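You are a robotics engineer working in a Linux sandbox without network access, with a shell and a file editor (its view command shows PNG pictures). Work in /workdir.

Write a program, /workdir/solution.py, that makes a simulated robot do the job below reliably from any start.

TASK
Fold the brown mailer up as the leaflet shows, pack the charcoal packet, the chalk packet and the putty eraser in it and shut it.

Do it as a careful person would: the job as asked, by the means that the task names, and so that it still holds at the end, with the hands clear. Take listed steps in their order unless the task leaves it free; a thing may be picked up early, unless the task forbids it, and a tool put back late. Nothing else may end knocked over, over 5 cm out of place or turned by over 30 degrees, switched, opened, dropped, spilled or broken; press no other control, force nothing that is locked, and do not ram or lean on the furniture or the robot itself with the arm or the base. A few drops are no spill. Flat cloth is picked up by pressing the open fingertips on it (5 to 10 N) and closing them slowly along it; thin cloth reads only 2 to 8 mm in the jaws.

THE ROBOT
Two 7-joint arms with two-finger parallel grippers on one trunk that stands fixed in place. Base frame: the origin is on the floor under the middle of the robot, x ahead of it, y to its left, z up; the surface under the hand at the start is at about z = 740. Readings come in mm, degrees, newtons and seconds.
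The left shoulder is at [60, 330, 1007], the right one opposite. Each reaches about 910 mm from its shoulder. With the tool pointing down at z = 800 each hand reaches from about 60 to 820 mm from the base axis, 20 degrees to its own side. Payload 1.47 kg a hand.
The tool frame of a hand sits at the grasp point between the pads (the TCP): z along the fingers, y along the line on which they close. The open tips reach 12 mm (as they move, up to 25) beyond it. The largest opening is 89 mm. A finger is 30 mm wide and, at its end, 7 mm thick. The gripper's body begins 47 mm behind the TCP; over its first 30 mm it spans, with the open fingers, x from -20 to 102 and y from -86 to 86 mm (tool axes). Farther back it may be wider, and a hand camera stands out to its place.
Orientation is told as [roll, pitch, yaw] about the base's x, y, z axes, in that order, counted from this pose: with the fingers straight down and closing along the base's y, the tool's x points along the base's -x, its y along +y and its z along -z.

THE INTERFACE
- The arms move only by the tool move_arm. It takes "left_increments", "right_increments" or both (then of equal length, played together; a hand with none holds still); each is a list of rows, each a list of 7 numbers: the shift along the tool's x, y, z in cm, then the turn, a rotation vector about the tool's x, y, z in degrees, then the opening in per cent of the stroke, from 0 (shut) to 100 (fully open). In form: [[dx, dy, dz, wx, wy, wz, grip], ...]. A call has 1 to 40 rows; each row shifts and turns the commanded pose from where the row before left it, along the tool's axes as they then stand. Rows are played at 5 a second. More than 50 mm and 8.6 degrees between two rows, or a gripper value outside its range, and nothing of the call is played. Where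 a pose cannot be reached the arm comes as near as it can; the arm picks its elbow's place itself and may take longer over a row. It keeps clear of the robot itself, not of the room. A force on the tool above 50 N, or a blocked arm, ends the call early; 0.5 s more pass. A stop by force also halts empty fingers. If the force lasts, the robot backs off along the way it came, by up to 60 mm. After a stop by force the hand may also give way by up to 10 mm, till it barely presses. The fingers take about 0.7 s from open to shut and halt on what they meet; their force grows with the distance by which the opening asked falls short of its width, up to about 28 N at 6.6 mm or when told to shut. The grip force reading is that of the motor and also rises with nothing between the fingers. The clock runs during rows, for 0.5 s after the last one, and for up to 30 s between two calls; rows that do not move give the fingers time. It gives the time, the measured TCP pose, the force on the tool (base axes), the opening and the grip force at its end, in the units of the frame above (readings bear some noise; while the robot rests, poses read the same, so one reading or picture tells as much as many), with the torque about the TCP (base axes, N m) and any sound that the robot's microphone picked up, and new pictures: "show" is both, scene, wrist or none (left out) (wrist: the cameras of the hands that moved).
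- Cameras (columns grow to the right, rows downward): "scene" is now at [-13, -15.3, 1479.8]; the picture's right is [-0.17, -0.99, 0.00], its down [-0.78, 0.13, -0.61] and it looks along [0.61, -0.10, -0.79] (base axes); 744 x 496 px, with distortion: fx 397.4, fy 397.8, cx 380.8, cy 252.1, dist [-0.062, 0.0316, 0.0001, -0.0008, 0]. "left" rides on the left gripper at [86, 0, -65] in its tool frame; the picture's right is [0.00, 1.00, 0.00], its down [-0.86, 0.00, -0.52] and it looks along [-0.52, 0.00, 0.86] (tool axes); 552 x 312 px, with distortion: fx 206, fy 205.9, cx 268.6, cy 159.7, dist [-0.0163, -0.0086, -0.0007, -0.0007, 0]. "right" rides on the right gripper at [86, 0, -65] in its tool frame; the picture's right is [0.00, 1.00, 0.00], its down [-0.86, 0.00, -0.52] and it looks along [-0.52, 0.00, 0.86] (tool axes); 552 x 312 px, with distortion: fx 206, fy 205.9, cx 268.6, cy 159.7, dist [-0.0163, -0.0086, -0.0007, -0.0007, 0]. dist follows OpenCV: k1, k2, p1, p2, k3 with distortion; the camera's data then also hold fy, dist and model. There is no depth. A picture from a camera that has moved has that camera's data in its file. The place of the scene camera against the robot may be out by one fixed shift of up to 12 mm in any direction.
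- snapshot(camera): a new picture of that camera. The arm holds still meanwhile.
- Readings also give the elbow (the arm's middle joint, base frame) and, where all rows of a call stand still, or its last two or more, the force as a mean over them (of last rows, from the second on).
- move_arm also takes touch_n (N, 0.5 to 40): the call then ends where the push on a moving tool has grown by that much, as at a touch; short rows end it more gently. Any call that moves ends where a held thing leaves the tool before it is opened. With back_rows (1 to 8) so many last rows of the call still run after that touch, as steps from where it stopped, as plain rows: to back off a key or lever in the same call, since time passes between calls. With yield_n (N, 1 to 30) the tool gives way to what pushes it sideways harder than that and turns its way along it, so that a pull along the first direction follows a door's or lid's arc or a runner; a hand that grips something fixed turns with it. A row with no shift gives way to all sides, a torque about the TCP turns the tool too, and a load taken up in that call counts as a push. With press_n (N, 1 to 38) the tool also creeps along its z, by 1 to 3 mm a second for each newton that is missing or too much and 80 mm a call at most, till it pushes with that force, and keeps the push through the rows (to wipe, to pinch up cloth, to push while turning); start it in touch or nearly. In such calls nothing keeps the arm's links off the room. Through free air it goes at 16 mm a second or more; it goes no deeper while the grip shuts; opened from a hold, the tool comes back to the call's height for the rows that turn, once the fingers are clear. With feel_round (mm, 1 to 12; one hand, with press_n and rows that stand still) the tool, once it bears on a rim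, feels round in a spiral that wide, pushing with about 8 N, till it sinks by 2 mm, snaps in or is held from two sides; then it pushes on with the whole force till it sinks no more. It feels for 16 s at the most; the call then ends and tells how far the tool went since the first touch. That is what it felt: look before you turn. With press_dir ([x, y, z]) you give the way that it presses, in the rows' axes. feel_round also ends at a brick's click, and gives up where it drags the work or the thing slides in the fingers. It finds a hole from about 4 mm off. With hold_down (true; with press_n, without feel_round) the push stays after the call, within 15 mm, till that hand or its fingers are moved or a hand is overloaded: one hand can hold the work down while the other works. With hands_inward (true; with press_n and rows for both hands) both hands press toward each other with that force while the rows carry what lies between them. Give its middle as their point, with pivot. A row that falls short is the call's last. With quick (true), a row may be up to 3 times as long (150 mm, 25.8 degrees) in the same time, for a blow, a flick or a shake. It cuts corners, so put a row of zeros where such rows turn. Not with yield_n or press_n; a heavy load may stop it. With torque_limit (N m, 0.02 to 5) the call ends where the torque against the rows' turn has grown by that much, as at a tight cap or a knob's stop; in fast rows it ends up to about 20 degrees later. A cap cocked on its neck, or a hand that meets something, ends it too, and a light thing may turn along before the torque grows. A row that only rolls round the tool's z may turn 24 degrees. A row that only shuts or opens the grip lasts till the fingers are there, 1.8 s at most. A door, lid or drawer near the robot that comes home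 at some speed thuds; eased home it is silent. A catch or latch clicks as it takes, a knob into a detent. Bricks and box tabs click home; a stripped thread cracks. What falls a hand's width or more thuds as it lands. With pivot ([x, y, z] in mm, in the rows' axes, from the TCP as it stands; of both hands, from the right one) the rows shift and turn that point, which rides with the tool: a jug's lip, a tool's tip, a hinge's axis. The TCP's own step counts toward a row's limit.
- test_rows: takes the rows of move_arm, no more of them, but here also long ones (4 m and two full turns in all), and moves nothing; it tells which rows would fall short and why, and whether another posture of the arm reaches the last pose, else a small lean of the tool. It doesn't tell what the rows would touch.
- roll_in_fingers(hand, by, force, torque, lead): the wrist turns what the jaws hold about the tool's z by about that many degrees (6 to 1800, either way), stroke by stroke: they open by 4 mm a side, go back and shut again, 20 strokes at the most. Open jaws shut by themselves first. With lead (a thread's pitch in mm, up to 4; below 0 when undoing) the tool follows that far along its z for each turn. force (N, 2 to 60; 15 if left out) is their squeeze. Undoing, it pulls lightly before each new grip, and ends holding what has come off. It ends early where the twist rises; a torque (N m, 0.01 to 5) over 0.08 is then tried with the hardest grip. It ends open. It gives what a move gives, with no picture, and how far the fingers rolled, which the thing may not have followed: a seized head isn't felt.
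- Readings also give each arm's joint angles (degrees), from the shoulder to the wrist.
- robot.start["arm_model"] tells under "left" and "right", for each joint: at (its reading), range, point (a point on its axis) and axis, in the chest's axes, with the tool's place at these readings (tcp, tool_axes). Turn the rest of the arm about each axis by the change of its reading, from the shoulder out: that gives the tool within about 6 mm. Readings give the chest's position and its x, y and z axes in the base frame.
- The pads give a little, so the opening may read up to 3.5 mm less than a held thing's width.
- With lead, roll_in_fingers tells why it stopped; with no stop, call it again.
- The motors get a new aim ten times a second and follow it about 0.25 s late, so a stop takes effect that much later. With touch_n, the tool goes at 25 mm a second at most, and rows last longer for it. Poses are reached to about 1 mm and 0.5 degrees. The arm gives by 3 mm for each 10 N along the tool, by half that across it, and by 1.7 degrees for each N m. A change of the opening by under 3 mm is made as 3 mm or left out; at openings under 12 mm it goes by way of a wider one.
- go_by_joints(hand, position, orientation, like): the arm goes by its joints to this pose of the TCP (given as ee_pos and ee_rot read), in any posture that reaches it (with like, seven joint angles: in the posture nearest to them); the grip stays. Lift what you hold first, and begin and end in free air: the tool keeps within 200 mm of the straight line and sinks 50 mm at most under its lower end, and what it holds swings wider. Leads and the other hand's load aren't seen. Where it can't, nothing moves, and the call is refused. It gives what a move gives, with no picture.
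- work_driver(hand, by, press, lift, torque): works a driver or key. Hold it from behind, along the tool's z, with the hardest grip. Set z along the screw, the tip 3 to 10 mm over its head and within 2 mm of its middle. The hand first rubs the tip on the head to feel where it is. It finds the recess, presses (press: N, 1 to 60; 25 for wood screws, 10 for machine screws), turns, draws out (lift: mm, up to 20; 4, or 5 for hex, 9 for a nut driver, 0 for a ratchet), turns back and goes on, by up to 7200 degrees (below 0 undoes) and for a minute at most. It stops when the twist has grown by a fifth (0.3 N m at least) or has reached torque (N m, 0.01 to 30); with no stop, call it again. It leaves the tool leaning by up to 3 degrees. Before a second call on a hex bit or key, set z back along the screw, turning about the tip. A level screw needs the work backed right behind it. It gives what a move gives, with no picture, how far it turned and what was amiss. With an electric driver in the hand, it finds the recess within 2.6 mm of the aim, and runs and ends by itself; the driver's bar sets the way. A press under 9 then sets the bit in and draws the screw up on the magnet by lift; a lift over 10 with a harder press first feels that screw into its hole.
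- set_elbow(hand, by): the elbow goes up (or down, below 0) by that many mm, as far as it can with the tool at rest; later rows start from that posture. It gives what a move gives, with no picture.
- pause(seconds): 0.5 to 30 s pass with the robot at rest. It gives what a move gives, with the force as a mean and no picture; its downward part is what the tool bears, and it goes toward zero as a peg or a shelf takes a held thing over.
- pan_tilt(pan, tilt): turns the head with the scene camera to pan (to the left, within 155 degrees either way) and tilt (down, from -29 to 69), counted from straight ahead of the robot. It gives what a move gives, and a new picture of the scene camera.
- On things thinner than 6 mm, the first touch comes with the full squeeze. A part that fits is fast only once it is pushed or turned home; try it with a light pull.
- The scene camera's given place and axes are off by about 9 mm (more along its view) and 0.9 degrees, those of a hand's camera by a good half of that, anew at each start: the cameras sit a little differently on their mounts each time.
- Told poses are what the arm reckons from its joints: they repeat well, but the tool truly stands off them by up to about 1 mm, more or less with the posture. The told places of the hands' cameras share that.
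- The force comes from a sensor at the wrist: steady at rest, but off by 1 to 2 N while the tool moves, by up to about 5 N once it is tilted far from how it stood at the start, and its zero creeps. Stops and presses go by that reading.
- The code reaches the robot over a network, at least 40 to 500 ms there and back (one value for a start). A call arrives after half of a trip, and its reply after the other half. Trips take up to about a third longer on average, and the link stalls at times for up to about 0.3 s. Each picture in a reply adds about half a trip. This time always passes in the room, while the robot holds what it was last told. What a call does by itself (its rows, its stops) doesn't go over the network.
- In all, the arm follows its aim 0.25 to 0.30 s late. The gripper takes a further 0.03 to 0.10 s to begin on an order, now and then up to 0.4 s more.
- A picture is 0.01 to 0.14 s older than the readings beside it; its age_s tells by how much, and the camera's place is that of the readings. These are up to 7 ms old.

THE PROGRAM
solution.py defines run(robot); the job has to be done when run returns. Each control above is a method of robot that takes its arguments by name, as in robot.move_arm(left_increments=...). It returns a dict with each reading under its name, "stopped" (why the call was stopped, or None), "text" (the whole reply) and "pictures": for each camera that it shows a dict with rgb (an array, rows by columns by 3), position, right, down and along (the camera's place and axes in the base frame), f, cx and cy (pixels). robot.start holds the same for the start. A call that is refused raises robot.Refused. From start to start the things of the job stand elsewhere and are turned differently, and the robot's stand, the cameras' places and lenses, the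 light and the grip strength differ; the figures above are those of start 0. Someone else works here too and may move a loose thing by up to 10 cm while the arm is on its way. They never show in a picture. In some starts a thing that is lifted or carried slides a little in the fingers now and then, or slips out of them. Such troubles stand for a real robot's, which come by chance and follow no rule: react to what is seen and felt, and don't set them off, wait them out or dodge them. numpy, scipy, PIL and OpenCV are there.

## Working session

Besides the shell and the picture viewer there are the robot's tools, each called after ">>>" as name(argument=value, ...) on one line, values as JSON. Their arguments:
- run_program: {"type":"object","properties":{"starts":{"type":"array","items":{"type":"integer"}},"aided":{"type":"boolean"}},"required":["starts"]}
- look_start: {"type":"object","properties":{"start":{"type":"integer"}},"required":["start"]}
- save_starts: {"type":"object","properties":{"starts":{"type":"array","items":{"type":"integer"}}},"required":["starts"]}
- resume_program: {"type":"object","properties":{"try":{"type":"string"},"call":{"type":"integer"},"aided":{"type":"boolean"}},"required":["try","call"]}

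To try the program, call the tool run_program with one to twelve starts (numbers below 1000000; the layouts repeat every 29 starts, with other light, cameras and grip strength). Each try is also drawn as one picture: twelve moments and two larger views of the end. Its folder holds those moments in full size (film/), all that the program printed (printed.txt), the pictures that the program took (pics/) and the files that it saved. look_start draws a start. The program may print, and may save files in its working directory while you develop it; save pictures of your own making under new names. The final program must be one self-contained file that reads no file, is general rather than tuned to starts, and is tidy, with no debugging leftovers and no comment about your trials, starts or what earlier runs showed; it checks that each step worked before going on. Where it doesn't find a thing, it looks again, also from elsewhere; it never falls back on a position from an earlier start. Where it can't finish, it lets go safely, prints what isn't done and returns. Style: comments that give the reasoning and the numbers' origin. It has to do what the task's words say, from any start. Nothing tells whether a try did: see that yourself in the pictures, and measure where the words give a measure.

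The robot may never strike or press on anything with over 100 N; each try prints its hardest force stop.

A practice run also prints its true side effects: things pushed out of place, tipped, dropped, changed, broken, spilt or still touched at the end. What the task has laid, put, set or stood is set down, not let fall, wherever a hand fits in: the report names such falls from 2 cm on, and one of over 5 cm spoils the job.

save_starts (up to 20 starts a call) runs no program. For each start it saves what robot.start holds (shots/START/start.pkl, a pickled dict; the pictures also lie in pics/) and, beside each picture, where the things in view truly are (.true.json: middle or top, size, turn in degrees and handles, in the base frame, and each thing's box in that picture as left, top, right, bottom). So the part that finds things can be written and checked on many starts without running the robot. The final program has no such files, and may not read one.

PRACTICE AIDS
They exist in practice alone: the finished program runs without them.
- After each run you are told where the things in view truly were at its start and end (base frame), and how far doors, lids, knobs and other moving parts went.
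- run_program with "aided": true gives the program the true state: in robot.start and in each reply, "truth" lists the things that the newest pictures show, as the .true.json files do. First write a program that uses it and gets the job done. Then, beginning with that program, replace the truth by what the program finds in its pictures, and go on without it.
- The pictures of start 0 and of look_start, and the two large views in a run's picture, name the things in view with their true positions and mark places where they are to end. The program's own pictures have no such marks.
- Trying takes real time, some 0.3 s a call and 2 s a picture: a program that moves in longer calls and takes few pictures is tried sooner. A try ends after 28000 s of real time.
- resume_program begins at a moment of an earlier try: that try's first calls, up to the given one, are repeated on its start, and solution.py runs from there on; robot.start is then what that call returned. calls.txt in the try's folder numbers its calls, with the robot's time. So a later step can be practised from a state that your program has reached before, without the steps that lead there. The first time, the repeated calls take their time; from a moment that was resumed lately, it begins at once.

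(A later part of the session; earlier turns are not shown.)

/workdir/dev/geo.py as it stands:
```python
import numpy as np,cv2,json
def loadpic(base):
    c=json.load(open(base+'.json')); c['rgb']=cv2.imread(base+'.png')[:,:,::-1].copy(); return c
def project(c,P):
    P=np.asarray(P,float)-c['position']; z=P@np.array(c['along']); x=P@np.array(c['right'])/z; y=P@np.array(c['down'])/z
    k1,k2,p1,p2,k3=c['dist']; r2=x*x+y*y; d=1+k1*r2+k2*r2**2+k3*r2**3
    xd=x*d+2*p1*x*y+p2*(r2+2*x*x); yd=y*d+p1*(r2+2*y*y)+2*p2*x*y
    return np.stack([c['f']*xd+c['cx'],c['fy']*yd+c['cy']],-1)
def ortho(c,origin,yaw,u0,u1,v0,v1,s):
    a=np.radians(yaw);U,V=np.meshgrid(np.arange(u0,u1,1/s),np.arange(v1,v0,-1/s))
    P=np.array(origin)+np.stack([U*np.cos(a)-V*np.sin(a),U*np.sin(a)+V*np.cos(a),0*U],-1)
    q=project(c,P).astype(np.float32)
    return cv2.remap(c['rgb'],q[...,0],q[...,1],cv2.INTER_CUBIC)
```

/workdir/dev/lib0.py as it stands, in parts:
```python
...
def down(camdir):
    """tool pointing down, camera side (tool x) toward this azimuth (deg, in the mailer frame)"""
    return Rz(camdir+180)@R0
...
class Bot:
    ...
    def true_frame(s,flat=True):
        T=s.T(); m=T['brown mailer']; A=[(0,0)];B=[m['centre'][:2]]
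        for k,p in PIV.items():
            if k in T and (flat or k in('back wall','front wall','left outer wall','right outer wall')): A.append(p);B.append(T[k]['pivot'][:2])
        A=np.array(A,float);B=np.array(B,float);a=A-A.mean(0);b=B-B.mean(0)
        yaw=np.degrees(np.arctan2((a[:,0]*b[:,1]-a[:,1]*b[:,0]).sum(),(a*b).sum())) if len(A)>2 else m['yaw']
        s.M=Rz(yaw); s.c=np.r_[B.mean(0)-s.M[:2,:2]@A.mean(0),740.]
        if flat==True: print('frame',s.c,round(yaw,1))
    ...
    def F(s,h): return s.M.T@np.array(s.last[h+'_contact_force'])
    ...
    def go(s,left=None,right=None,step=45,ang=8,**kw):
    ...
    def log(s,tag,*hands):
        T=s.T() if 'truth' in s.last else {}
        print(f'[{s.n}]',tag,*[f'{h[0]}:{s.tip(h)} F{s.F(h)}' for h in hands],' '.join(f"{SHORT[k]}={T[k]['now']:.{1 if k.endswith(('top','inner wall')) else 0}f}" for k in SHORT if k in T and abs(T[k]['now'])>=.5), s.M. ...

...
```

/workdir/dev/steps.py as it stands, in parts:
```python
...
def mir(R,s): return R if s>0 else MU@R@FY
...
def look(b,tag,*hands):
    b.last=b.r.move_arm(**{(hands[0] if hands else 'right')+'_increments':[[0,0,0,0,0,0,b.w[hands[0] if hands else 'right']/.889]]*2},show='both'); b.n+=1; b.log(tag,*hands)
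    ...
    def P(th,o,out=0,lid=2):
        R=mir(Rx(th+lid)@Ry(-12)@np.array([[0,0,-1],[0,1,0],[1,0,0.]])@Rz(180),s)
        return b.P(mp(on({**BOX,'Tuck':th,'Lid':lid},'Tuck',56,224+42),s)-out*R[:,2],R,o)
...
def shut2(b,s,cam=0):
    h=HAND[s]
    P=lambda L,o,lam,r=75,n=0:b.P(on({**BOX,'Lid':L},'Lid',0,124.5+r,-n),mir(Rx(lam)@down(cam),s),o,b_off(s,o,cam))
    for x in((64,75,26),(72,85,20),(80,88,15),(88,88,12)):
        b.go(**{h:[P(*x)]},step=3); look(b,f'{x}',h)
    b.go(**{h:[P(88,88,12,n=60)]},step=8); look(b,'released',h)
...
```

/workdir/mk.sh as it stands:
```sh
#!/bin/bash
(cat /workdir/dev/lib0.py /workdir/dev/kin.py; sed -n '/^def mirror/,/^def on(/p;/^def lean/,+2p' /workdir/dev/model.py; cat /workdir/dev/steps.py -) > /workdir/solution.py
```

```bash
cd /workdir && ./mk.sh <<'E'
def run(robot):
    b=Bot(robot); look(b,'start'); b.true_frame(False); print(b.c); b.w=dict(left=88,right=0); h='left'
    R=mir(down(0),-1); P=lambda w:b.P([0,-33,w],R,0)
    b.go(left=[P(140),P(100)],step=15)
    for w in(80,77,75,73,71):
        b.go(left=P(w),step=2); look(b,f'{w}',h)
        if b.F(h)[2]>12: break
    b.go(left=P(100),step=3); look(b,'rel',h)
    b.go(left=P(w),step=3); b.last=b.r.pause(seconds=28); b.go(left=P(130),step=3); look(b,'rel2',h)
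    b.last=b.r.pause(seconds=20); look(b,'later')
E
```

```text
(no output)
```

>>> resume_program(try="062_start27", call=331, aided=true)

```text
start 27: the program ran to its end; ended at 868 s after 20 calls; force stops 0; side effects: charcoal packet was let fall 4 cm into its place; picture: runs/063_start27/film.png
truly, at the start (base frame, mm): brown mailer middle [489.0, 147.0, 741.0], turned -90.0 degrees; charcoal packet middle [591.0, -275.0, 757.0], turned -101.0 degrees; brown mailer inside top [493.0, 147.0, 743.0], turned -90.0 degrees; chalk packet middle [507.0, -254.0, 757.0], turned -104.0 degrees; putty eraser middle [428.0, -234.0, 757.0], turned -107.0 degrees; brown mailer back wall middle [577.0, 147.0, 741.0], turned to -0.0 degrees (shut 90.0, open 0.0); brown mailer left back ear middle [575.0, 260.0, 741.0], turned to 0.0 degrees (shut 90.0, open 0.0); brown mailer left outer wall middle [489.0, 277.0, 741.0], turned to -0.0 degrees (shut 90.0, open 0.0); brown mailer lid middle [663.0, 147.0, 741.0], turned to -0.0 degrees (shut 90.0, open 0.0); brown mailer left lid wing middle [662.0, 256.0, 741.0], turned to 0.0 degrees (shut 90.0, open 0.0); brown mailer left wall top middle [489.0, 317.0, 741.0], turned to 0.0 degrees (shut 90.0, open 0.0); brown mailer front wall middle [401.0, 147.0, 741.0], turned to -0.0 degrees (shut 90.0, open 0.0); brown mailer right back ear middle [575.0, 35.0, 741.0], turned to 0.0 degrees (shut 90.0, open 0.0); brown mailer left front ear middle [402.0, 260.0, 741.0], turned to -0.0 degrees (shut 90.0, open 0.0); brown mailer right outer wall middle [488.0, 17.0, 741.0], turned to -0.0 degrees (shut 90.0, open 0.0); brown mailer left inner wall middle [489.0, 356.0, 741.0], turned to 0.0 degrees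 (shut 90.0, open 0.0)
truly, at the end (base frame, mm): chalk packet middle [508.0, -253.0, 757.0], turned -102.0 degrees; brown mailer lid middle [471.0, 149.0, 812.0], turned to 91.5 degrees (shut 90.0, open 0.0); brown mailer front wall middle [419.0, 146.0, 778.0], turned to 89.3 degrees (shut 90.0, open 0.0); brown mailer tuck flap middle [422.0, 146.0, 777.0], turned to 88.2 degrees (shut 90.0, open 0.0); brown mailer left wall top middle [465.0, 239.0, 814.0], turned to 93.1 degrees (shut 90.0, open 0.0); brown mailer right wall top middle [477.0, 59.0, 815.0], turned to 83.7 degrees (shut 90.0, open 0.0); brown mailer right lid wing middle [478.0, 70.0, 786.0], turned to 97.2 degrees (shut 90.0, open 0.0); brown mailer left lid wing middle [468.0, 231.0, 786.0], turned to 89.8 degrees (shut 90.0, open 0.0); brown mailer back wall middle [522.0, 152.0, 778.0], turned to 91.0 degrees (shut 90.0, open 0.0); brown mailer left inner wall middle [466.0, 235.0, 779.0], turned to 86.3 degrees (shut 90.0, open 0.0); brown mailer right inner wall middle [476.0, 63.0, 780.0], turned to 95.7 degrees (shut 90.0, open 0.0); brown mailer left outer wall middle [465.0, 242.0, 778.0], turned to 89.6 degrees (shut 90.0, open 0.0); brown mailer right outer wall middle [477.0, 55.0, 778.0], turned to 89.7 degrees (shut 90.0, open 0.0); goods board middle [511.0, -255.0, 750.0], turned -104.0 degrees
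truly, parts that move: brown mailer back wall turns from 90 (shut) to 0 (open) degrees: -0 at the start, -0 to 91.1 on the way, 91 at the end; brown mailer left back ear turns from 90 (shut) to 0 (open) degrees: 0 at the start, 0 to 0 on the way, 0 at the end; brown mailer left outer wall turns from 90 (shut) to 0 (open) degrees: -0 at the start, -0 to 89.6 on the way, 89.6 at the end; brown mailer lid turns from 90 (shut) to 0 (open) degrees: -0 at the start, -0 to 91.5 on the way, 91.5 at the end; brown mailer left lid wing turns from 90 (shut) to 0 (open) degrees: 0 at the start, 0 to 95.4 on the way, 89.8 at the end; brown mailer left wall top turns from 90 (shut) to 0 (open) degrees: 0 at the start, 0 to 93.2 on the way, 93.1 at the end; brown mailer front wall turns from 90 (shut) to 0 (open) degrees: -0 at the start, -0 to 90.3 on the way, 89.3 at the end; brown mailer right back ear turns from 90 (shut) to 0 (open) degrees: 0 at the start, 0 to 0 on the way, 0 at the end
[1] start B=91 F=90 LO=90 RO=90 Lid=78 Tuck=100 LFe=90 LT=93.2 RT=83.7 LI=86.3 RI=95.7 LW=90 RW=97 [471. 149. 741.]
[470.6 149.  740. ]
[4] 80 l:[  0.3 -33.   80.3] F[-0.2 -0.5  1.4] B=91 F=89 LO=90 RO=90 Lid=86 Tuck=94 LFe=90 LT=93.1 RT=83.7 LI=86.3 RI=95.7 LW=90 RW=97 
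[6] 77 l:[ -0.3 -32.8  77.5] F[ 0.5 -0.   1.7] B=91 F=89 LO=90 RO=90 Lid=88 Tuck=92 LFe=90 LT=93.1 RT=83.7 LI=86.3 RI=95.7 LW=90 RW=97 
[8] 75 l:[ -0.4 -32.8  75.5] F[-0.3  0.   1.8] B=91 F=89 LO=90 RO=90 Lid=89 Tuck=90 LFe=90 LT=93.1 RT=83.7 LI=86.3 RI=95.7 LW=90 RW=97 
[10] 73 l:[ -0.4 -33.   73.9] F[-0.3  0.1  1.5] B=91 F=89 LO=90 RO=90 Lid=90 Tuck=89 LFe=90 LT=93.1 RT=83.7 LI=86.3 RI=95.7 LW=90 RW=97 
[12] 71 l:[ -0.4 -32.6  72.4] F[-0.5 -0.5  2.8] B=91 F=89 LO=90 RO=90 Lid=92 Tuck=88 LFe=90 LT=93.1 RT=83.7 LI=86.3 RI=95.7 LW=90 RW=97 
[14] rel l:[  0.2 -33.2  99.5] F[-0.1 -0.1  0.1] B=91 F=89 LO=90 RO=90 Lid=92 Tuck=88 LFe=90 LT=93.1 RT=83.7 LI=86.3 RI=95.7 LW=90 RW=97 
[17] rel2 l:[ -0.5 -33.6 130.7] F[-0.4  0.3  0.1] B=91 F=89 LO=90 RO=90 Lid=92 Tuck=88 LT=93.1 RT=83.7 LI=86.3 RI=95.7 LW=90 RW=97 
[18] later B=91 F=89 LO=90 RO=90 Lid=92 Tuck=88 LT=93.1 RT=83.7 LI=86.3 RI=95.7 LW=90 RW=97
```

```bash
cd /workdir
python3 - <<'E'
import json,pickle,numpy as np,glob
for n in range(29):
    T={}
    for c in('scene','left','right'):
        for t in json.load(open(f'shots/{n}/pics/000_{c}.true.json'))['things']: T[t['name']]=t
    s=pickle.load(open(f'shots/{n}/start.pkl','rb'))
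    m=T['brown mailer']; o=[k for k in T if not k.startswith('brown') and k not in('charcoal packet','chalk packet','putty eraser','goods board')]
    f=lambda k:(f"{T[k]['centre'][0]:.0f},{T[k]['centre'][1]:.0f},{T[k]['yaw']:.0f}" if k in T else '-')
    print(n,'M',f('brown mailer'),'| board',f('goods board'),'| ch',f('charcoal packet'),'er',f('putty eraser'),'|',[(k,f(k)) for k in o if 'centre' in T[k]],'| L',s['left_ee_pos'],'R',s['right_ee_pos'],s['head pan, tilt'])
print(s.keys())
E
```

```text
0 M 448,146,-114 | board 518,-294,-105 | ch 597,-315,-102 er 434,-272,-108 | [] | L [482.8, 120.4, 1047.7] R [589.5, -292.6, 996.2] [-9.8, 52.1]
1 M 404,183,-67 | board 390,-219,175 | ch 383,-301,178 er 398,-134,172 | [] | L [424.1, 186.4, 1042.0] R [424.9, -183.7, 1006.4] [3.8, 59.7]
2 M 452,164,-75 | board 475,-261,73 | ch 397,-237,77 er 558,-285,70 | [] | L [381.2, 89.2, 1061.9] R [383.6, -258.9, 1055.5] [-21.0, 45.5]
3 M 498,285,-61 | board 553,-235,-119 | ch 625,-275,-116 er 478,-193,-123 | [] | L [569.4, 346.6, 1000.7] R [559.7, -255.3, 983.9] [3.7, 55.6]
4 M 362,104,-87 | board 486,-300,-157 | ch 517,-375,-154 er 453,-220,-161 | [] | L [453.9, 90.6, 1049.6] R [449.2, -359.3, 998.7] [-11.1, 58.0]
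5 M 346,113,-64 | board 451,-258,-168 | ch 468,-338,-164 er 432,-174,-171 | [] | L [443.9, 132.2, 1029.0] R [423.0, -251.1, 1082.5] [-13.5, 61.0]
6 M 393,208,-116 | board 523,-141,179 | ch 521,-223,-178 er 525,-55,175 | [] | L [470.4, 253.4, 985.9] R [440.4, -140.5, 1019.3] [7.3, 58.4]
7 M 299,194,-82 | board 479,-185,12 | ch 462,-105,15 er 497,-269,9 | [('mailer leaflet', '759,194,-88')] | L [467.7, 257.7, 1001.8] R [549.9, -331.0, 966.0] [5.8, 56.7]
8 M 349,205,-59 | board 423,-210,73 | ch 345,-186,77 er 505,-235,70 | [] | L [483.5, 212.6, 980.9] R [439.3, -147.2, 994.0] [6.4, 60.9]
9 M 319,148,-80 | board 489,-260,80 | ch 408,-246,84 er 574,-274,77 | [] | L [443.6, 130.9, 1000.6] R [546.1, -343.1, 979.4] [-9.4, 59.4]
10 M 463,54,-63 | board 605,-339,-51 | ch 669,-288,-48 er 538,-393,-55 | [] | L [389.9, 37.3, 1047.9] R [413.3, -338.0, 1022.4] [-5.4, 53.1]
11 M 302,156,-81 | board 490,-184,101 | ch 409,-200,105 er 574,-168,98 | [('mailer leaflet', '767,168,-89')] | L [525.9, 237.0, 980.6] R [549.9, -329.7, 980.2] [-0.1, 59.5]
12 M 378,192,-107 | board 424,-257,3 | ch 419,-176,7 er 429,-343,0 | [] | L [366.0, 139.9, 1082.5] R [388.9, -250.1, 1074.2] [1.7, 59.9]
13 M 516,257,-101 | board 627,-132,132 | ch 567,-188,136 er 691,-74,129 | [] | L [411.8, 211.3, 1032.5] R [439.3, -145.7, 990.5] [6.8, 51.7]
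14 M 368,105,-100 | board 525,-269,-83 | ch 606,-259,-80 er 439,-279,-87 | [] | L [385.8, 66.9, 1083.3] R [467.1, -251.0, 976.3] [-10.5, 57.1]
15 M 439,296,-55 | board - | ch 581,-252,-157 er 525,-94,-164 | [] | L [474.7, 245.3, 988.3] R [381.0, -91.6, 1083.2] [7.2, 56.1]
16 M 440,212,-86 | board 553,-261,-139 | ch 608,-323,-135 er 496,-197,-142 | [] | L [447.5, 117.6, 976.8] R [492.8, -271.2, 997.6] [8.3, 44.5]
17 M 324,181,-110 | board 452,-181,42 | ch 397,-120,45 er 509,-245,39 | [] | L [442.6, 136.3, 997.5] R [437.5, -150.7, 1047.8] [5.9, 61.7]
18 M 382,70,-107 | board 558,-265,-9 | ch 571,-184,-6 er 544,-350,-13 | [] | L [445.1, 125.8, 1004.8] R [432.6, -313.1, 1021.4] [-5.8, 55.9]
19 M 357,189,-72 | board 488,-283,3 | ch 483,-201,7 er 493,-369,0 | [] | L [450.4, 105.9, 999.3] R [394.6, -241.2, 1052.9] [-3.5, 59.0]
20 M 491,218,-146 | board 554,-181,-108 | ch 632,-206,-104 er 472,-155,-111 | [] | L [484.5, 225.4, 979.4] R [435.7, -156.8, 993.4] [-3.3, 53.9]
21 M 482,220,-105 | board - | ch 572,-239,145 er 676,-107,138 | [] | L [473.0, 247.8, 972.5] R [426.5, -180.1, 1002.0] [4.4, 52.4]
22 M 462,188,-93 | board - | ch 611,-342,-134 er 497,-219,-141 | [] | L [430.9, 168.7, 1031.7] R [407.3, -220.0, 1075.5] [-1.2, 53.5]
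23 M 370,294,-114 | board 386,-159,-178 | ch 389,-241,-175 er 383,-73,179 | [] | L [549.6, 375.6, 978.1] R [486.0, -79.7, 1075.0] [9.4, 59.5]
24 M 396,29,-105 | board - | ch 562,-385,-158 er 508,-226,-165 | [] | L [461.2, 38.6, 992.0] R [417.4, -296.1, 1059.4] [-5.2, 56.9]
25 M 437,282,-56 | board 578,-164,-138 | ch 633,-224,-134 er 520,-100,-141 | [] | L [385.9, 253.8, 1057.2] R [453.2, -94.3, 1045.3] [11.6, 55.9]
26 M 328,266,-90 | board 378,-210,-142 | ch 429,-275,-139 er 326,-142,-146 | [] | L [422.6, 187.7, 1018.8] R [450.9, -105.1, 992.9] [3.3, 61.0]
27 M 489,147,-90 | board - | ch 591,-275,-101 er 428,-234,-107 | [] | L [542.3, 183.0, 979.4] R [411.3, -211.7, 1081.6] [-0.7, 55.3]
28 M 435,245,-113 | board 615,-228,113 | ch 540,-259,116 er 695,-194,109 | [] | L [363.7, 145.5, 1082.9] R [431.0, -170.4, 1011.1] [-0.1, 53.7]
dict_keys(['stopped', 'text', 'time', 'left_ee_pos', 'left_ee_rot', 'left_contact_force', 'left_ft_torque', 'left_grip_width', 'left_grip_force', 'left_joint angles', 'left_elbow', 'right_ee_pos', 'right_ee_rot', 'right_contact_force', 'right_ft_torque', 'right_grip_width', 'right_grip_force', 'right_joint angles', 'right_elbow', 'chest position', 'chest axes', 'head pan, tilt', 'pictures', 'arm_model'])
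```

```bash
cd /workdir && python3 - <<'E'
import sys;sys.path.insert(0,'dev')
from geo import *
ims=[]
for n in range(29):
    c=loadpic(f'shots/{n}/pics/000_scene'); im=ortho(c,(0,0,740),-90,-650,650,100,1050,0.2)[:,:,::-1].copy()
    for x in(300,500,700): cv2.line(im,(0,int((1050-x)*.2)),(6,int((1050-x)*.2)),(0,255,255),1)
    cv2.line(im,(130,184),(130,190),(0,255,255),1)
    cv2.putText(im,str(n),(2,14),0,.5,(0,0,255),2); ims.append(im)
ims.append(ims[0]*0)
cv2.imwrite('/tmp/a.png',np.vstack([np.hstack(ims[i:i+5]) for i in range(0,30,5)]))
E
```

```text
(no output)
```

View /tmp/a.png

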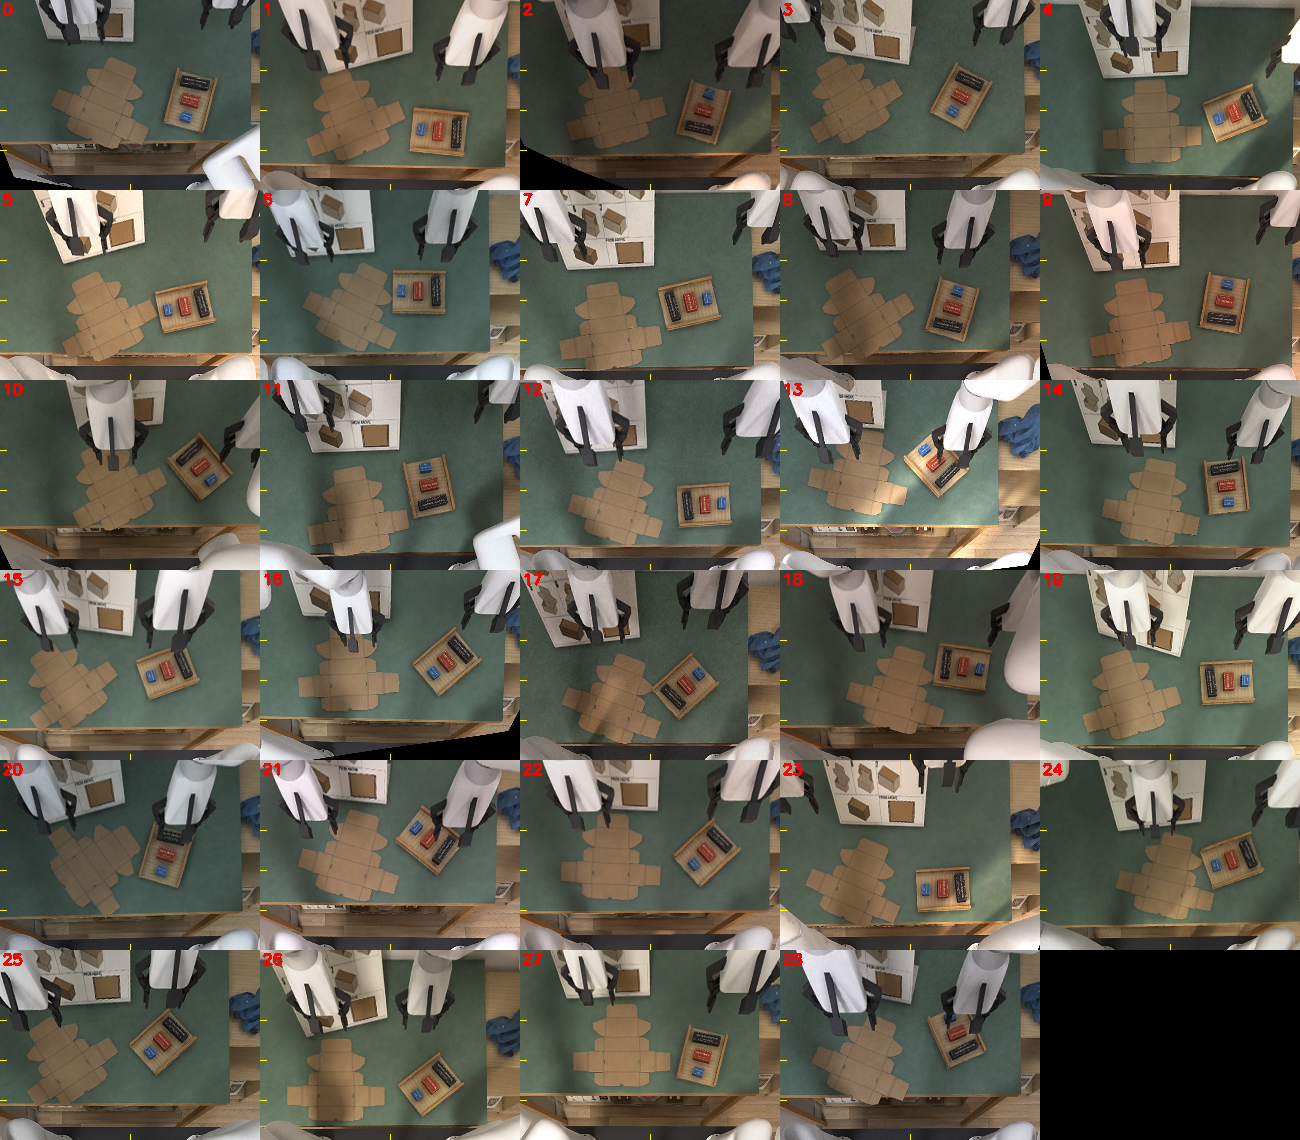

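```bash
cd /workdir && ls runs | head -24 | tr '\n' ' '; for r in 002 003 004 005 006 019 020 021; do d=$(ls -d runs/${r}_*); echo; echo "== $d"; sed -n '/^def run/,$p' $d/solution.py | head -22 | cut -c1-210; head -c 700 $d/printed.txt; done
```

```text
003_start7 004_start7 005_start27 006_start27 007_start27 008_start27 009_start27 010_start27 011_start27 012_start27 013_start27 014_start27 015_start27 016_start27 017_start27 018_start27 019_start27 020_start27 021_start27 022_start27 023_start27 024_start27 025_start27 026_start27 
== 

== runs/003_start7
def run(robot):
    b=Bot(robot)
    T={t['name']:t for t in robot.start['truth']['things']} if isinstance(robot.start['truth'],dict) else {t['name']:t for t in robot.start['truth']}
    print(type(robot.start['truth']),list(T))
    print([a for a in dir(robot) if not a.startswith('_')])
    for y,z,x in [(300,930,600),(200,930,600),(100,930,600),(280,850,570),(110,850,570)]:
        r=b.go('left',[([x,y,z],rot_of([0,-25,0]))],show='wrist')
    print(r['text'])
    print(r['truth'])
    m=T['brown mailer'];c=np.array(m['centre']);a=m['yaw']
    M=Rax([0,0,1],a)
    for u,v in [(0,200),(-130,150),(0,0),(-160,0),(160,0),(0,-80)]:
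        R=rot_of([0,31,a+90])
        cam=c+M@[u,v+20,170]
        r=b.go('left',[(cam-R@[86,0,-65],R)],show='both')
        print(r['text'])
<class 'list'> ['brown mailer', 'charcoal packet', 'brown mailer inside', 'chalk packet', 'putty eraser', 'brown mailer lid', 'brown mailer left lid wing', 'goods board', 'brown mailer tuck flap', 'brown mailer back wall', 'brown mailer left back ear', 'brown mailer right lid wing', 'brown mailer right back ear', 'brown mailer left outer wall', 'brown mailer left wall top', 'mailer leaflet']
['Refused', 'start']
time: 9.9
left_ee_pos: [569.4, 111.0, 849.8]
left_ee_rot: [0.0, -25.1, -0.2]
left_contact_force: [0.1, -0.4, 0.2]
left_ft_torque: [0.06, 0.03, 0.02]
left_grip_width: 88.8
left_grip_force: 0.0
left_joint angles: [136.2, -47.8, -101.9, 121.9, -84.5, 53.2, -99.9]
left_elbow: [257.9, 448
== runs/004_start7
def run(robot):
    b=Bot(robot)
    b.go('left',[([520,250,1000],rot_of([0,-25,0]))])
    for y,z,x in [(330,1030,700),(240,1030,700),(150,1030,700),(60,1030,700),(330,960,665),(240,960,665),(150,960,665)]:
        r=b.go('left',[([x,y,z],rot_of([0,-15,0]))],show='wrist')

== runs/005_start27
def run(robot):
    b=Bot(robot); b.true_frame()
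    RL=Ry(-25)@down(180); RR=Ry(0)@down(-90)
    b.go(left=b.P([-60,0,150],RL),right=b.P([150,-140,200],RR))
    b.go(left=b.P([-60,0,20],RL))
    b.go(left=b.P([-60,0,0],RL),touch_n=4,step=3); b.log('touch','left')
    b.go(left=(*b.cmd['left'],0)); b.log('zero row','left')
    t=b.tip('left')
    b.go(left=b.P(t-[0,0,2],RL)); b.log('down2','left')
    b.go(left=(*b.cmd['left'],0)); b.log('zero row','left')
    b.go(left=(*b.cmd['left'],0)); b.log('zero row','left')
    b.go(right=[b.P([60,-145,120],RR),b.P([60,-145,10],RR)],show='both'); b.log('above','left','right')
    b.go(right=b.P([60,-145,-5],RR),touch_n=2,step=2); b.log('touch','left','right')
    z=b.tip('right')[2]+0.7
    b.go(right=b.P([60,-145,z],RR)); b.log('up','left','right')
    b.go(right=b.P([60,-130,z],RR),touch_n=3,step=1.5,show='wrist'); b.log('edge','left','right')
    t=b.tip('right'); r=-51.5-(t[1]+15)-0.5
    for a in [4,8,15,25,40]:
        b.go(right=b.P([60,-51.5-r*np.cos(np.radians(a))-15,z+r*np.sin(np.radians(a))],RR),step=3,show='wrist'); b.log(a,'left','right')
frame [488.7 147.2 740. ] -90.1
OFF left 31.5 31.4
OFF right 62.0 0.2
   > left hand out of reach, approached as far as the arm can: row 9 (row 9: joint 2, 7 at its end (1 is at the shoulder); short by 8.0 mm and 8.0 degrees)
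OFF left 133.3 31.5
   > left hand out of reach, approached as far as the arm can: row 1 (row 1: joint 2, 7 at its end (1 is at the shoulder); short by 22.0 mm and 1.0 degrees)
OFF left 133.8 32.5
[3] touch l:[-51.   10.2 131.8] F[-0.2  0.1  0.4]  [0.2 0.3 1. ]
OFF left 134.0 32.5
[4] zero row l:[-51.   10.2 132. ] F[-0.2  0.1  0.5]  [0.2 0.3 1. ]
OFF left 132.0 31.8
[5] down2 l:[-39.4  43.9 256.2] F[ 0.  -0.2  0.1]  [0.2 0.3 1. ]
OFF left 132.9 31.8
[6] zero row l:[-39
== runs/006_start27
def run(robot):
    b=Bot(robot); b.true_frame()
    RL=Ry(-25)@down(90); RR=Ry(0)@down(-90)
    place(b,'left',b.P([-70,0,200],RL)); place(b,'right',b.P([150,-140,200],RR))
    b.go(left=b.P([-60,0,20],RL))
    b.go(left=b.P([-60,0,0],RL),touch_n=4,step=3); b.log('touch','left')
    b.go(left=(*b.cmd['left'],0)); b.log('zero row','left')
    t=b.tip('left')
    b.go(left=b.P(t-[0,0,2],RL)); b.log('down2','left')
    b.go(left=(*b.cmd['left'],0)); b.log('zero row','left')
    b.go(left=(*b.cmd['left'],0)); b.log('zero row','left')
    b.go(right=[b.P([60,-145,120],RR),b.P([60,-145,10],RR)],show='both'); b.log('above','left','right')
    b.go(right=b.P([60,-145,-5],RR),touch_n=2,step=2); b.log('touch','left','right')
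    z=b.tip('right')[2]+0.7
    b.go(right=b.P([60,-145,z],RR)); b.log('up','left','right')
    b.go(right=b.P([60,-130,z],RR),touch_n=3,step=1.5,show='wrist'); b.log('edge','left','right')
    t=b.tip('right'); r=-51.5-(t[1]+15)-0.5
    for a in [4,8,15,25,40]:
        b.go(right=b.P([60,-51.5-r*np.cos(np.radians(a))-15,z+r*np.sin(np.radians(a))],RR),step=3,show='wrist'); b.log(a,'left','right')
frame [488.7 147.2 740. ] -90.1
place left [ 92. -48. -76. 127. -26.  60.  30.] [ 91. -45. -76. 128. -23.  59.  28.] [ 0.1  0.  -0.4]
place right [ 131.  -27.  -73.  123.  -28.   68. -109.] [ 130.  -25.  -73.  123.  -26.   68. -110.] [-0.7  0.6  0. ]
STOP stopped in row 7 (left hand): the force on the tool changed by as much as was asked; the commanded pose now lies on the row's line, as far along as the tool got
   > stopped in row 7 (left hand): the force on the tool changed by as much as was asked; the commanded pose now lies on the row's line, as far along as the tool got
[6] touch l:[-59.9   0.3   4.7] F[-0.2 -0.2  1. ]  [0.2 0.3 1. ]
[7] zero row l:[-59.9   0.3   4.7] F[0.5 0.5 1.1]  [
== runs/019_start27
def run(robot):
    b=Bot(robot); b.true_frame()
    RL=Ry(-50)@down(0)
    place(b,'left',b.P([-40,15,150],RL,0))
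    b.go(left=b.P([0,15,7+15*.77],RL,0)); b.hold('left',7); b.still('left',8,press_n=7,hold_down=True,press_dir=b.dir('left',[0,0,-1])); b.log('hold','left')
    R=Rx(4)@down(0); s=np.sign(down(0)[1,1]); off=(0,-44.4*s,0); U=28
    P=lambda t,R=R:b.P(t,R,88.9,off)
    place(b,'right',P([U+30,-135,120]))
    b.go(right=[P([U,-133,60]),P([U,-133,6])])
    b.go(right=P([U,-133,-4]),touch_n=1.5,step=1.5); t=b.tip('right',off); print(t,b.F('right'))
    z=t[2]
    b.go(right=P([U,-133,z])); b.still('right'); print(b.tip('right',off),b.F('right'))
    way=[P([U,-120,z]),P([U,-100,z+25]),P([U,-85,z+38])]
    b.go(right=way,step=4); b.still('right',show='both'); b.log('up','left'); print(b.tip('right',off),b.F('right'))
frame [488.7 147.2 740. ] -90.1
place left [  99.  -37.  -97.  132.   19.   45. -104.] [  98.  -39.  -97.  132.   17.   44. -102.] [ 0.2  0.3 -0.1]
[5] hold l:[-0.2 14.1 14.2] F[-0.9 -1.8  6.3]  [0.2 0.3 1. ]
place right [ 21.  20.  34. 111. -19.  51. 155.] [ 21.  20.  35. 111. -19.  51. 155.] [-0.4 -0.4  0.4]
   > stopped in row 7 (right hand): the force on the tool changed
[  27.8 -132.6   -0.4] [0.1 0.2 0.7]
[  27.4 -132.8   -0.3] [0.1 0.  0.3]
[12] up l:[-1.7 17.  14.1] F[-0.8  2.4  6.7]  [-1.8 12.3  1. ]
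[ 27.9 -85.   37.5] [ 0.  -0.2  0.2]

== runs/020_start27
def run(robot):
    b=Bot(robot); b.M=Rz(-90.1); b.c=np.array([488.7,147.2,740]); b.w={'left':0,'right':88.9}
    s=np.sign(down(0)[1,1]); off=(0,-44.4*s,0); U=28
    def trial(tag,R,w,off,dz,fw,v0):
        P=lambda t,R=R:b.P(t,R,w,off)
        b.go(right=[P([U,-133,25]),P([U,-133,5])],show='both'); b.true_frame(2)
        b.go(right=P([U,-131,3]))
        b.go(right=P([U,-131,-4]),touch_n=1.5,step=1.5); z=b.tip('right',off)[2]+dz
        print(tag,z)
        def lg():
            T=b.T(); print('  ',b.tip('right',off),b.F('right'),T.get('front wall',{}).get('now'),(b.M.T@(np.array(T['brown mailer']['centre'])-b.c)) if 'brown mailer' in T else '')
            return T.get('front wall',{}).get('now',0)
        b.go(right=P([U,v0,z]),step=4,show='wrist'); lg()
        for k in range(1,9):
            b.go(right=P([U,v0+k*3*fw,z+3*k]),show='wrist')
            if lg()<.5 and k>2: break
        b.go(right=P([U,-135,40]))
    trial('pad4',Rx(4)@down(0),88.9,off,0,.8,-121)
   > stopped in row 5 (right hand): the force on the tool changed
pad4 -0.5847801330927495
   [  28.1 -122.4   -0.6] [ 0.7 -2.4  0.9] 0.0 [-0.7  2.2  1. ]
   [  28.2 -120.8    1.6] [ 0.8 -3.4 -0.1] 1.3 [-0.7  3.2  1. ]
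OFF right 3.2 0.3
   [  28.5 -119.     3.9] [ 0.7 -3.6 -0.5] 3.3 [-0.7  5.2  1. ]
OFF right 4.0 0.3
   [  28.9 -117.1    6.2] [ 0.9 -4.3 -0.8] 4.9 [-0.7  7.2  1. ]
   [  28.5 -111.3   11.4] [0.1 0.  0.1] 0.5 [-0.7  7.2  1. ]
   [  28.  -108.5   14.6] [0.  0.  0.1] 0.5 [-0.7  7.2  1. ]
   [  27.7 -106.4   17.7] [0.2 0.  0.1] 0.5 [-0.7  7.2  1. ]
   [  28.  -104.3   20.1] [0.2 0.1 0.3] 0.5 [-0.7  7.2  1. ]
   [  28.4 -101.1   22.7] [0.1 0.  0.1] 0.5 [-0.7  7.2  1. ]

== runs/021_start27
def run(robot):
    b=Bot(robot); b.true_frame(); b.w={'left':0,'right':0}
    def trial(h,tag,R,w,off,edge,inw,fw,pre,keys,n=9,dz=6):
        edge=np.array(edge,float); inw=np.array(inw,float); Z=np.array([0,0,1.])
        P=lambda t,R=R:b.P(t,R,w,off)
        place(b,h,P(edge-8*inw+120*Z))
        b.go(**{h:[P(edge-8*inw+50*Z),P(edge-8*inw+5*Z)]},show='both'); b.true_frame(2)
        b.go(**{h:P(edge-7*inw+3*Z)})
        b.go(**{h:P(edge-7*inw-4*Z)},touch_n=1.5,step=1.5); z=b.tip(h,off)[2]
        print(tag,z)
        def lg():
            T=b.T(); a=[T.get(k,{}).get('now',0) for k in keys]; print('  ',b.tip(h,off),b.F(h),a,(b.M.T@(np.array(T['brown mailer']['centre'])-b.c))[:2] if 'brown mailer' in T else '')
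            return sum(a)
        b.go(**{h:P(edge+pre*inw+z*Z)},step=4,show='both'); lg(); m=0
        for k in range(1,n):
            b.go(**{h:P(edge+(pre+k*dz*fw)*inw+(z+dz*k)*Z)},step=4,show='both'); a=lg()
            if a<m: break
            m=a
        b.go(**{h:P(edge-10*inw+(dz*k+20)*Z)},show='both'); lg()
    RL=Ry(-50)@down(0)
    place(b,'left',b.P([-40,0,150],RL,0))
    b.go(left=b.P([0,0,7+15*.77],RL,0)); b.hold('left',12); b.still('left',8,press_n=12,hold_down=True,press_dir=b.dir('left',[0,0,-1])); b.log('hold','left')
frame [428.  145.3 740. ] -86.6
place left [ 75. -42. -78. 150.  15.  38. -99.] [ 75. -42. -78. 150.  15.  38. -98.] [-0.2  0.1 -0.7]
[4] hold l:[ 0.2  0.1 13.9] F[-2.1 -2.  13. ]  [ 0.3 -0.   1. ]
Traceback (most recent call last):
  File "solution.py", line 159, in run
    trial('right','tuck',Rx(-4)@down(0),88.9,(0,44.4*s,0),(0,291,0),(0,-1,0),.4,6,['back wall','lid','tuck flap'],12,8)
sed: can't read /solution.py: No such file or directory
head: cannot open '/printed.txt' for reading: No such file or directory
```

```bash
cd /workdir
ls runs/061_start27/pics | tail -8; cat runs/061_start27/pics/$(ls runs/061_start27/pics | grep left.json | tail -1); echo; python3 - <<'E'
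import pickle,numpy as np
s=pickle.load(open('/workdir/shots/27/start.pkl','rb'))
for h in('left','right'):
    m=s['arm_model'][h]
    for k,v in m.items(): print(h,k,np.round(v,2).tolist())
print({k:(v if k!='rgb' else v.shape) for k,v in s['pictures']['scene'].items()})
for n in range(29):
    s=pickle.load(open(f'/workdir/shots/{n}/start.pkl','rb')); print(n,np.round(s['left_joint angles']).astype(int),np.round(s['right_joint angles']).astype(int),s['chest position'],np.round(s['pictures']['scene']['position']))
E
```

```text
380_left.json
380_left.png
380_scene.json
380_scene.png
382_left.json
382_left.png
382_scene.json
382_scene.png
{"position": [411.4, 230.3, 918.0], "right": [0.8799, 0.0609, 0.4712], "down": [-0.1847, -0.8699, 0.4574], "along": [0.4377, -0.4895, -0.7543], "f": 206.0, "cx": 268.6, "cy": 159.7, "fy": 205.9, "dist": [-0.0163, -0.0086, -0.0007, -0.0007, 0], "model": "radial", "age_s": 0.026}
left at [125.47, -32.2, -93.53, 105.73, -33.45, 74.82, -138.87]
left range [[-175.0, 175.0], [-116.0, 118.0], [-175.0, 175.0], [-3.0, 181.0], [-175.0, 175.0], [-95.0, 178.0], [-175.0, 175.0]]
left point [[60.0, 330.0, 0.0], [60.0, 330.0, 0.0], [150.6, 457.2, 247.9], [194.9, 429.0, 246.2], [484.9, 232.9, 219.2], [484.9, 232.9, 219.2], [542.3, 182.9, 122.3]]
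left axis [[0.0, 0.0, -1.0], [0.81, -0.58, 0.0], [-0.31, -0.43, -0.85], [0.44, 0.72, -0.53], [-0.73, 0.63, 0.26], [0.66, 0.75, 0.0], [-0.0, 0.0, 1.0]]Traceback (most recent call last):
  File "<stdin>", line 5, in <module>
    return _wrapfunc(a, 'round', decimals=decimals, out=out)
    return _wrapit(obj, method, *args, **kwds)
    result = getattr(arr, method)(*args, **kwds)
numpy._core._exceptions._UFuncOutputCastingError: Cannot cast ufunc 'multiply' output from dtype('float64') to dtype('bool') with casting rule 'same_kind'
```

```bash
cd /workdir && python3 - <<'E'
import pickle,numpy as np
s=pickle.load(open('/workdir/shots/27/start.pkl','rb'))
for h in('left','right'):
    m=s['arm_model'][h]
    for k,v in m.items():
        if k not in('range',): print(h,k,v)
print({k:(v if k!='rgb' else v.shape) for k,v in s['pictures']['scene'].items()})
for n in range(0,29,2):
    s=pickle.load(open(f'/workdir/shots/{n}/start.pkl','rb')); print(n,np.round(s['left_joint angles']).astype(int),np.round(s['right_joint angles']).astype(int),s['chest position'],np.round(s['pictures']['scene']['position']))
E
grep -l "truth" runs/061_start27/* 2>/dev/null; ls runs/061_start27 runs/061_start27/film | head -30; ls runs/057_start27/pics | grep -c true
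```

```text
left at [125.47, -32.2, -93.53, 105.73, -33.45, 74.82, -138.87]
left point [[60.0, 330.0, 0.0], [60.0, 330.0, 0.0], [150.6, 457.2, 247.9], [194.9, 429.0, 246.2], [484.9, 232.9, 219.2], [484.9, 232.9, 219.2], [542.3, 182.9, 122.3]]
left axis [[0.0, 0.0, -1.0], [0.8145, -0.5802, 0.0], [-0.3092, -0.434, -0.8462], [0.4398, 0.7236, -0.5319], [-0.7278, 0.6342, 0.261], [0.657, 0.7538, 0.0003], [-0.0009, 0.0004, 1.0]]
left slides [False, False, False, False, False, False, False]
left tcp [542.4, 182.8, -27.5]
left tool_axes [[-1.0, -0.001, -0.0009], [-0.001, 1.0, -0.0004], [0.0009, -0.0004, -1.0]]
right at [79.09, -32.94, -44.61, 117.66, -22.61, 87.48, -139.53]
right point [[60.0, -330.0, 0.0], [60.0, -330.0, 0.0], [29.9, -486.4, 245.9], [72.0, -462.6, 266.2], [353.7, -260.4, 321.7], [353.7, -260.4, 321.7], [411.3, -211.3, 224.5]]
right axis [[0.0, 0.0, 1.0], [-0.9819, 0.1892, 0.0], [-0.1029, -0.5339, 0.8393], [-0.5874, 0.7135, 0.3819], [0.7587, 0.6497, -0.0468], [-0.6505, 0.7595, -0.0024], [-0.0006, -0.0037, -1.0]]
right slides [False, False, False, False, False, False, False]
right tcp [411.2, -211.9, 74.7]
right tool_axes [[-1.0, -0.0019, 0.0006], [-0.0019, 1.0, -0.0037], [-0.0006, -0.0037, -1.0]]
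{'position': array([-1.6200e+01, -1.0000e+00,  1.4748e+03]), 'right': array([-0.0119, -0.9999,  0.    ]), 'down': array([-0.8225,  0.0098, -0.5687]), 'along': array([ 0.5686, -0.0068, -0.8226]), 'f': 327.4, 'cx': 380.8, 'cy': 252.1, 'fy': 327.8, 'dist': array([-0.062 ,  0.0316,  0.0001, -0.0008,  0.    ]), 'model': 'radial', 'age_s': 0.04, 'rgb': (496, 744, 3)}
0 [  24   -1    2  105    0   76 -154] [ -60   38   84   97  -38   81 -150] [0.0, 0.1, 1007.1] [ -13.  -15. 1480.]
2 [  43  -15   -5  117   -1   78 -142] [  73  -44  -42  128  -28   88 -139] [0.0, -0.2, 1006.8] [ -10.  -35. 1491.]
4 [  29   -4    2  107    0   76 -149] [  70  -39  -59  126  -34   78 -155] [0.0, 0.1, 1006.9] [ -22.  -16. 1471.]
6 [  88  -31  -65  124  -30   73 -145] [  83  -17  -51  119  -14   73 -142] [0.1, -0.2, 1006.8] [ -21.   10. 1470.]
8 [  34   -6  -18  121   -2   65 -163] [  84  -18  -52  123  -15   69 -142] [-0.1, -0.0, 1006.8] [ -25.    9. 1467.]
10 [  41   -8    1  112    0   76 -138] [-60 -38  46 130  27  80 154] [-0.1, -0.0, 1007.0] [ -14.   -8. 1478.]
12 [  61  -25  -23  120  -10   84 -139] [  74  -41  -41  124  -26   90 -140] [0.1, -0.0, 1007.0] [ -23.    2. 1468.]
14 [  40  -12   -1  110    0   81 -141] [  79  -24  -60  126  -22   68 -151] [-0.0, -0.0, 1007.1] [ -20.  -15. 1472.]
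16 [  26   -6    3  122    0   64 -151] [  77  -18  -63  120  -17   70 -158] [-0.0, 0.0, 1006.9] [  -4.   14. 1492.]
18 [  40   -8  -12  119   -2   69 -151] [-65 -39  52 126  30  81 155] [-0.0, 0.2, 1007.0] [ -17.   -9. 1474.]
20 [  94  -25  -71  121  -25   70 -146] [  83  -20  -52  124  -17   69 -141] [-0.1, 0.2, 1007.0] [ -14.   -5. 1477.]
22 [  72  -20  -42  121  -14   75 -144] [  78  -35  -44  120  -24   87 -139] [-0.2, 0.1, 1006.9] [ -14.   -2. 1478.]
24 [  21    4   16  108   -1   68 -143] [  61  -34  -42  123  -22   84 -153] [-0.1, -0.0, 1007.1] [ -19.   -8. 1472.]
26 [  39  -18  -15  126   -5   71 -154] [  26   -4    4  118    0   67 -150] [-0.0, -0.1, 1007.0] [ -25.    4. 1467.]
28 [  61  -27  -23  121  -10   84 -138] [  82  -24  -51  124  -20   73 -140] [-0.0, 0.0, 1007.1] [ -14.   -0. 1477.]
runs/061_start27/solution.py
runs/061_start27:
calls.txt
film
film.png
pics
printed.txt
solution.py

runs/061_start27/film:
00_675s.png
01_713s.png
02_721s.png
03_722s.png
04_736s.png
05_740s.png
06_744s.png
07_749s.png
08_752s.png
09_755s.png
10_757s.png
11_758s.png
0
```

```bash
cd /workdir && cat > /tmp/t.py <<'E'
import sys;sys.path.insert(0,'dev')
from geo import *
rows=[]
for n in range(0,29,2):
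  out=[]
  for cam in('scene','left'):
    c=loadpic(f'shots/{n}/pics/000_{cam}'); T={t['name']:t for k in('scene','left','right') for t in json.load(open(f'shots/{n}/pics/000_{k}.true.json'))['things']}
    m=T['brown mailer']; im=cv2.GaussianBlur(c['rgb'].astype(np.float32),(0,0),.8)+4
    a=np.log(im[...,0]/im[...,1]); b=np.log(im[...,2]/im[...,1])
    o=ortho({**c,'rgb':np.dstack([a,b,im[...,1]])},(*m['centre'][:2],743),m['yaw'],-70,70,-100,180,.5); o=o[o[...,2]>5]
    g=(a<np.percentile(a,15)+.12)&(b<.1)
    p=lambda x:'%5.2f %5.2f %5.2f'%tuple(np.percentile(x,[5,50,95])) if len(x) else '-'
    out.append(f"card a {p(o[:,0])} b {np.median(o[:,1]):5.2f} G {np.median(o[:,2]):3.0f} | tab a {np.median(a[g]):5.2f} b {np.median(b[g]):5.2f} G {np.median(im[...,1][g]):3.0f}")
  print(n,*out,sep='  ||  ')
ims=[]
for n in(2,4,13,17,20,26):
    c=loadpic(f'shots/{n}/pics/000_scene'); im=cv2.GaussianBlur(c['rgb'].astype(np.float32),(0,0),.8)+4
    a=np.log(im[...,0]/im[...,1]); b=np.log(im[...,2]/im[...,1])
    ims.append(np.hstack([c['rgb'][60:400,120:620,::-1],cv2.applyColorMap(np.clip((a+.6)*230,0,255).astype(np.uint8),cv2.COLORMAP_TURBO)[60:400,120:620]]))
cv2.imwrite('/tmp/a.png',cv2.resize(np.vstack([np.hstack(ims[i:i+2]) for i in(0,2,4)]),None,fx=.75,fy=.75))
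E
python3 /tmp/t.py
```

```text
0  ||  card a  0.16  0.17  0.18 b -0.23 G 107 | tab a -0.19 b -0.08 G  82  ||  card a  0.15  0.15  0.16 b -0.23 G 165 | tab a -0.19 b -0.09 G 132
2  ||  card a  0.25  0.26  0.28 b -0.30 G  75 | tab a -0.07 b -0.15 G  64  ||  card a  0.18  0.19  0.20 b -0.27 G 129 | tab a -0.15 b -0.12 G 104
4  ||  card a  0.17  0.18  0.19 b -0.27 G 106 | tab a -0.17 b -0.14 G  84  ||  card a  0.17  0.18  0.19 b -0.28 G 124 | tab a -0.17 b -0.15 G  98
6  ||  card a  0.12  0.13  0.13 b -0.22 G 112 | tab a -0.04 b  0.00 G 165  ||  card a  0.16  0.17  0.17 b -0.27 G 164 | tab a -0.17 b -0.13 G 127
8  ||  card a  0.22  0.24  0.25 b -0.30 G  88 | tab a -0.12 b -0.14 G  83  ||  card a  0.21  0.23  0.24 b -0.31 G 144 | tab a -0.12 b -0.15 G 135
10  ||  card a  0.10  0.22  0.23 b -0.32 G 105 | tab a -0.14 b -0.18 G  78  ||  card a  0.17  0.18  0.18 b -0.25 G 176 | tab a -0.16 b -0.12 G 134
12  ||  card a  0.18  0.19  0.21 b -0.24 G 127 | tab a -0.16 b -0.09 G  99  ||  card a  0.18  0.19  0.19 b -0.24 G 161 | tab a -0.16 b -0.10 G 130
14  ||  card a  0.18  0.19  0.20 b -0.30 G 120 | tab a -0.17 b -0.15 G  92  ||  card a  0.16  0.16  0.17 b -0.31 G 141 | tab a -0.17 b -0.17 G 109
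16  ||  card a  0.17  0.18  0.20 b -0.26 G 119 | tab a -0.18 b -0.10 G 104  ||  card a  0.18  0.19  0.21 b -0.27 G 138 | tab a -0.16 b -0.12 G 117
18  ||  card a  0.25  0.26  0.27 b -0.31 G 101 | tab a  0.09 b -0.06 G 144  ||  card a  0.25  0.26  0.26 b -0.28 G 157 | tab a -0.08 b -0.15 G 116
20  ||  card a  0.12  0.13  0.14 b -0.23 G  89 | tab a -0.23 b -0.08 G  73  ||  card a  0.12  0.13  0.14 b -0.23 G 145 | tab a -0.20 b -0.08 G 115
22  ||  card a  0.22  0.23  0.23 b -0.26 G 114 | tab a -0.13 b -0.12 G  89  ||  card a  0.20  0.21  0.21 b -0.28 G 159 | tab a -0.13 b -0.15 G 130
24  ||  card a  0.19  0.20  0.21 b -0.34 G 105 | tab a -0.17 b -0.18 G  78  ||  card a  0.17  0.18  0.19 b -0.34 G 152 | tab a -0.16 b -0.20 G 115
26  ||  card a  0.22  0.23  0.25 b -0.36 G  98 | tab a -0.13 b -0.20 G 101  ||  card a  0.20  0.22  0.24 b -0.35 G 167 | tab a -0.13 b -0.19 G 166
28  ||  card a  0.17  0.18  0.19 b -0.22 G 115 | tab a -0.18 b -0.08 G  89  ||  card a  0.17  0.17  0.18 b -0.21 G 182 | tab a -0.17 b -0.07 G 146
```

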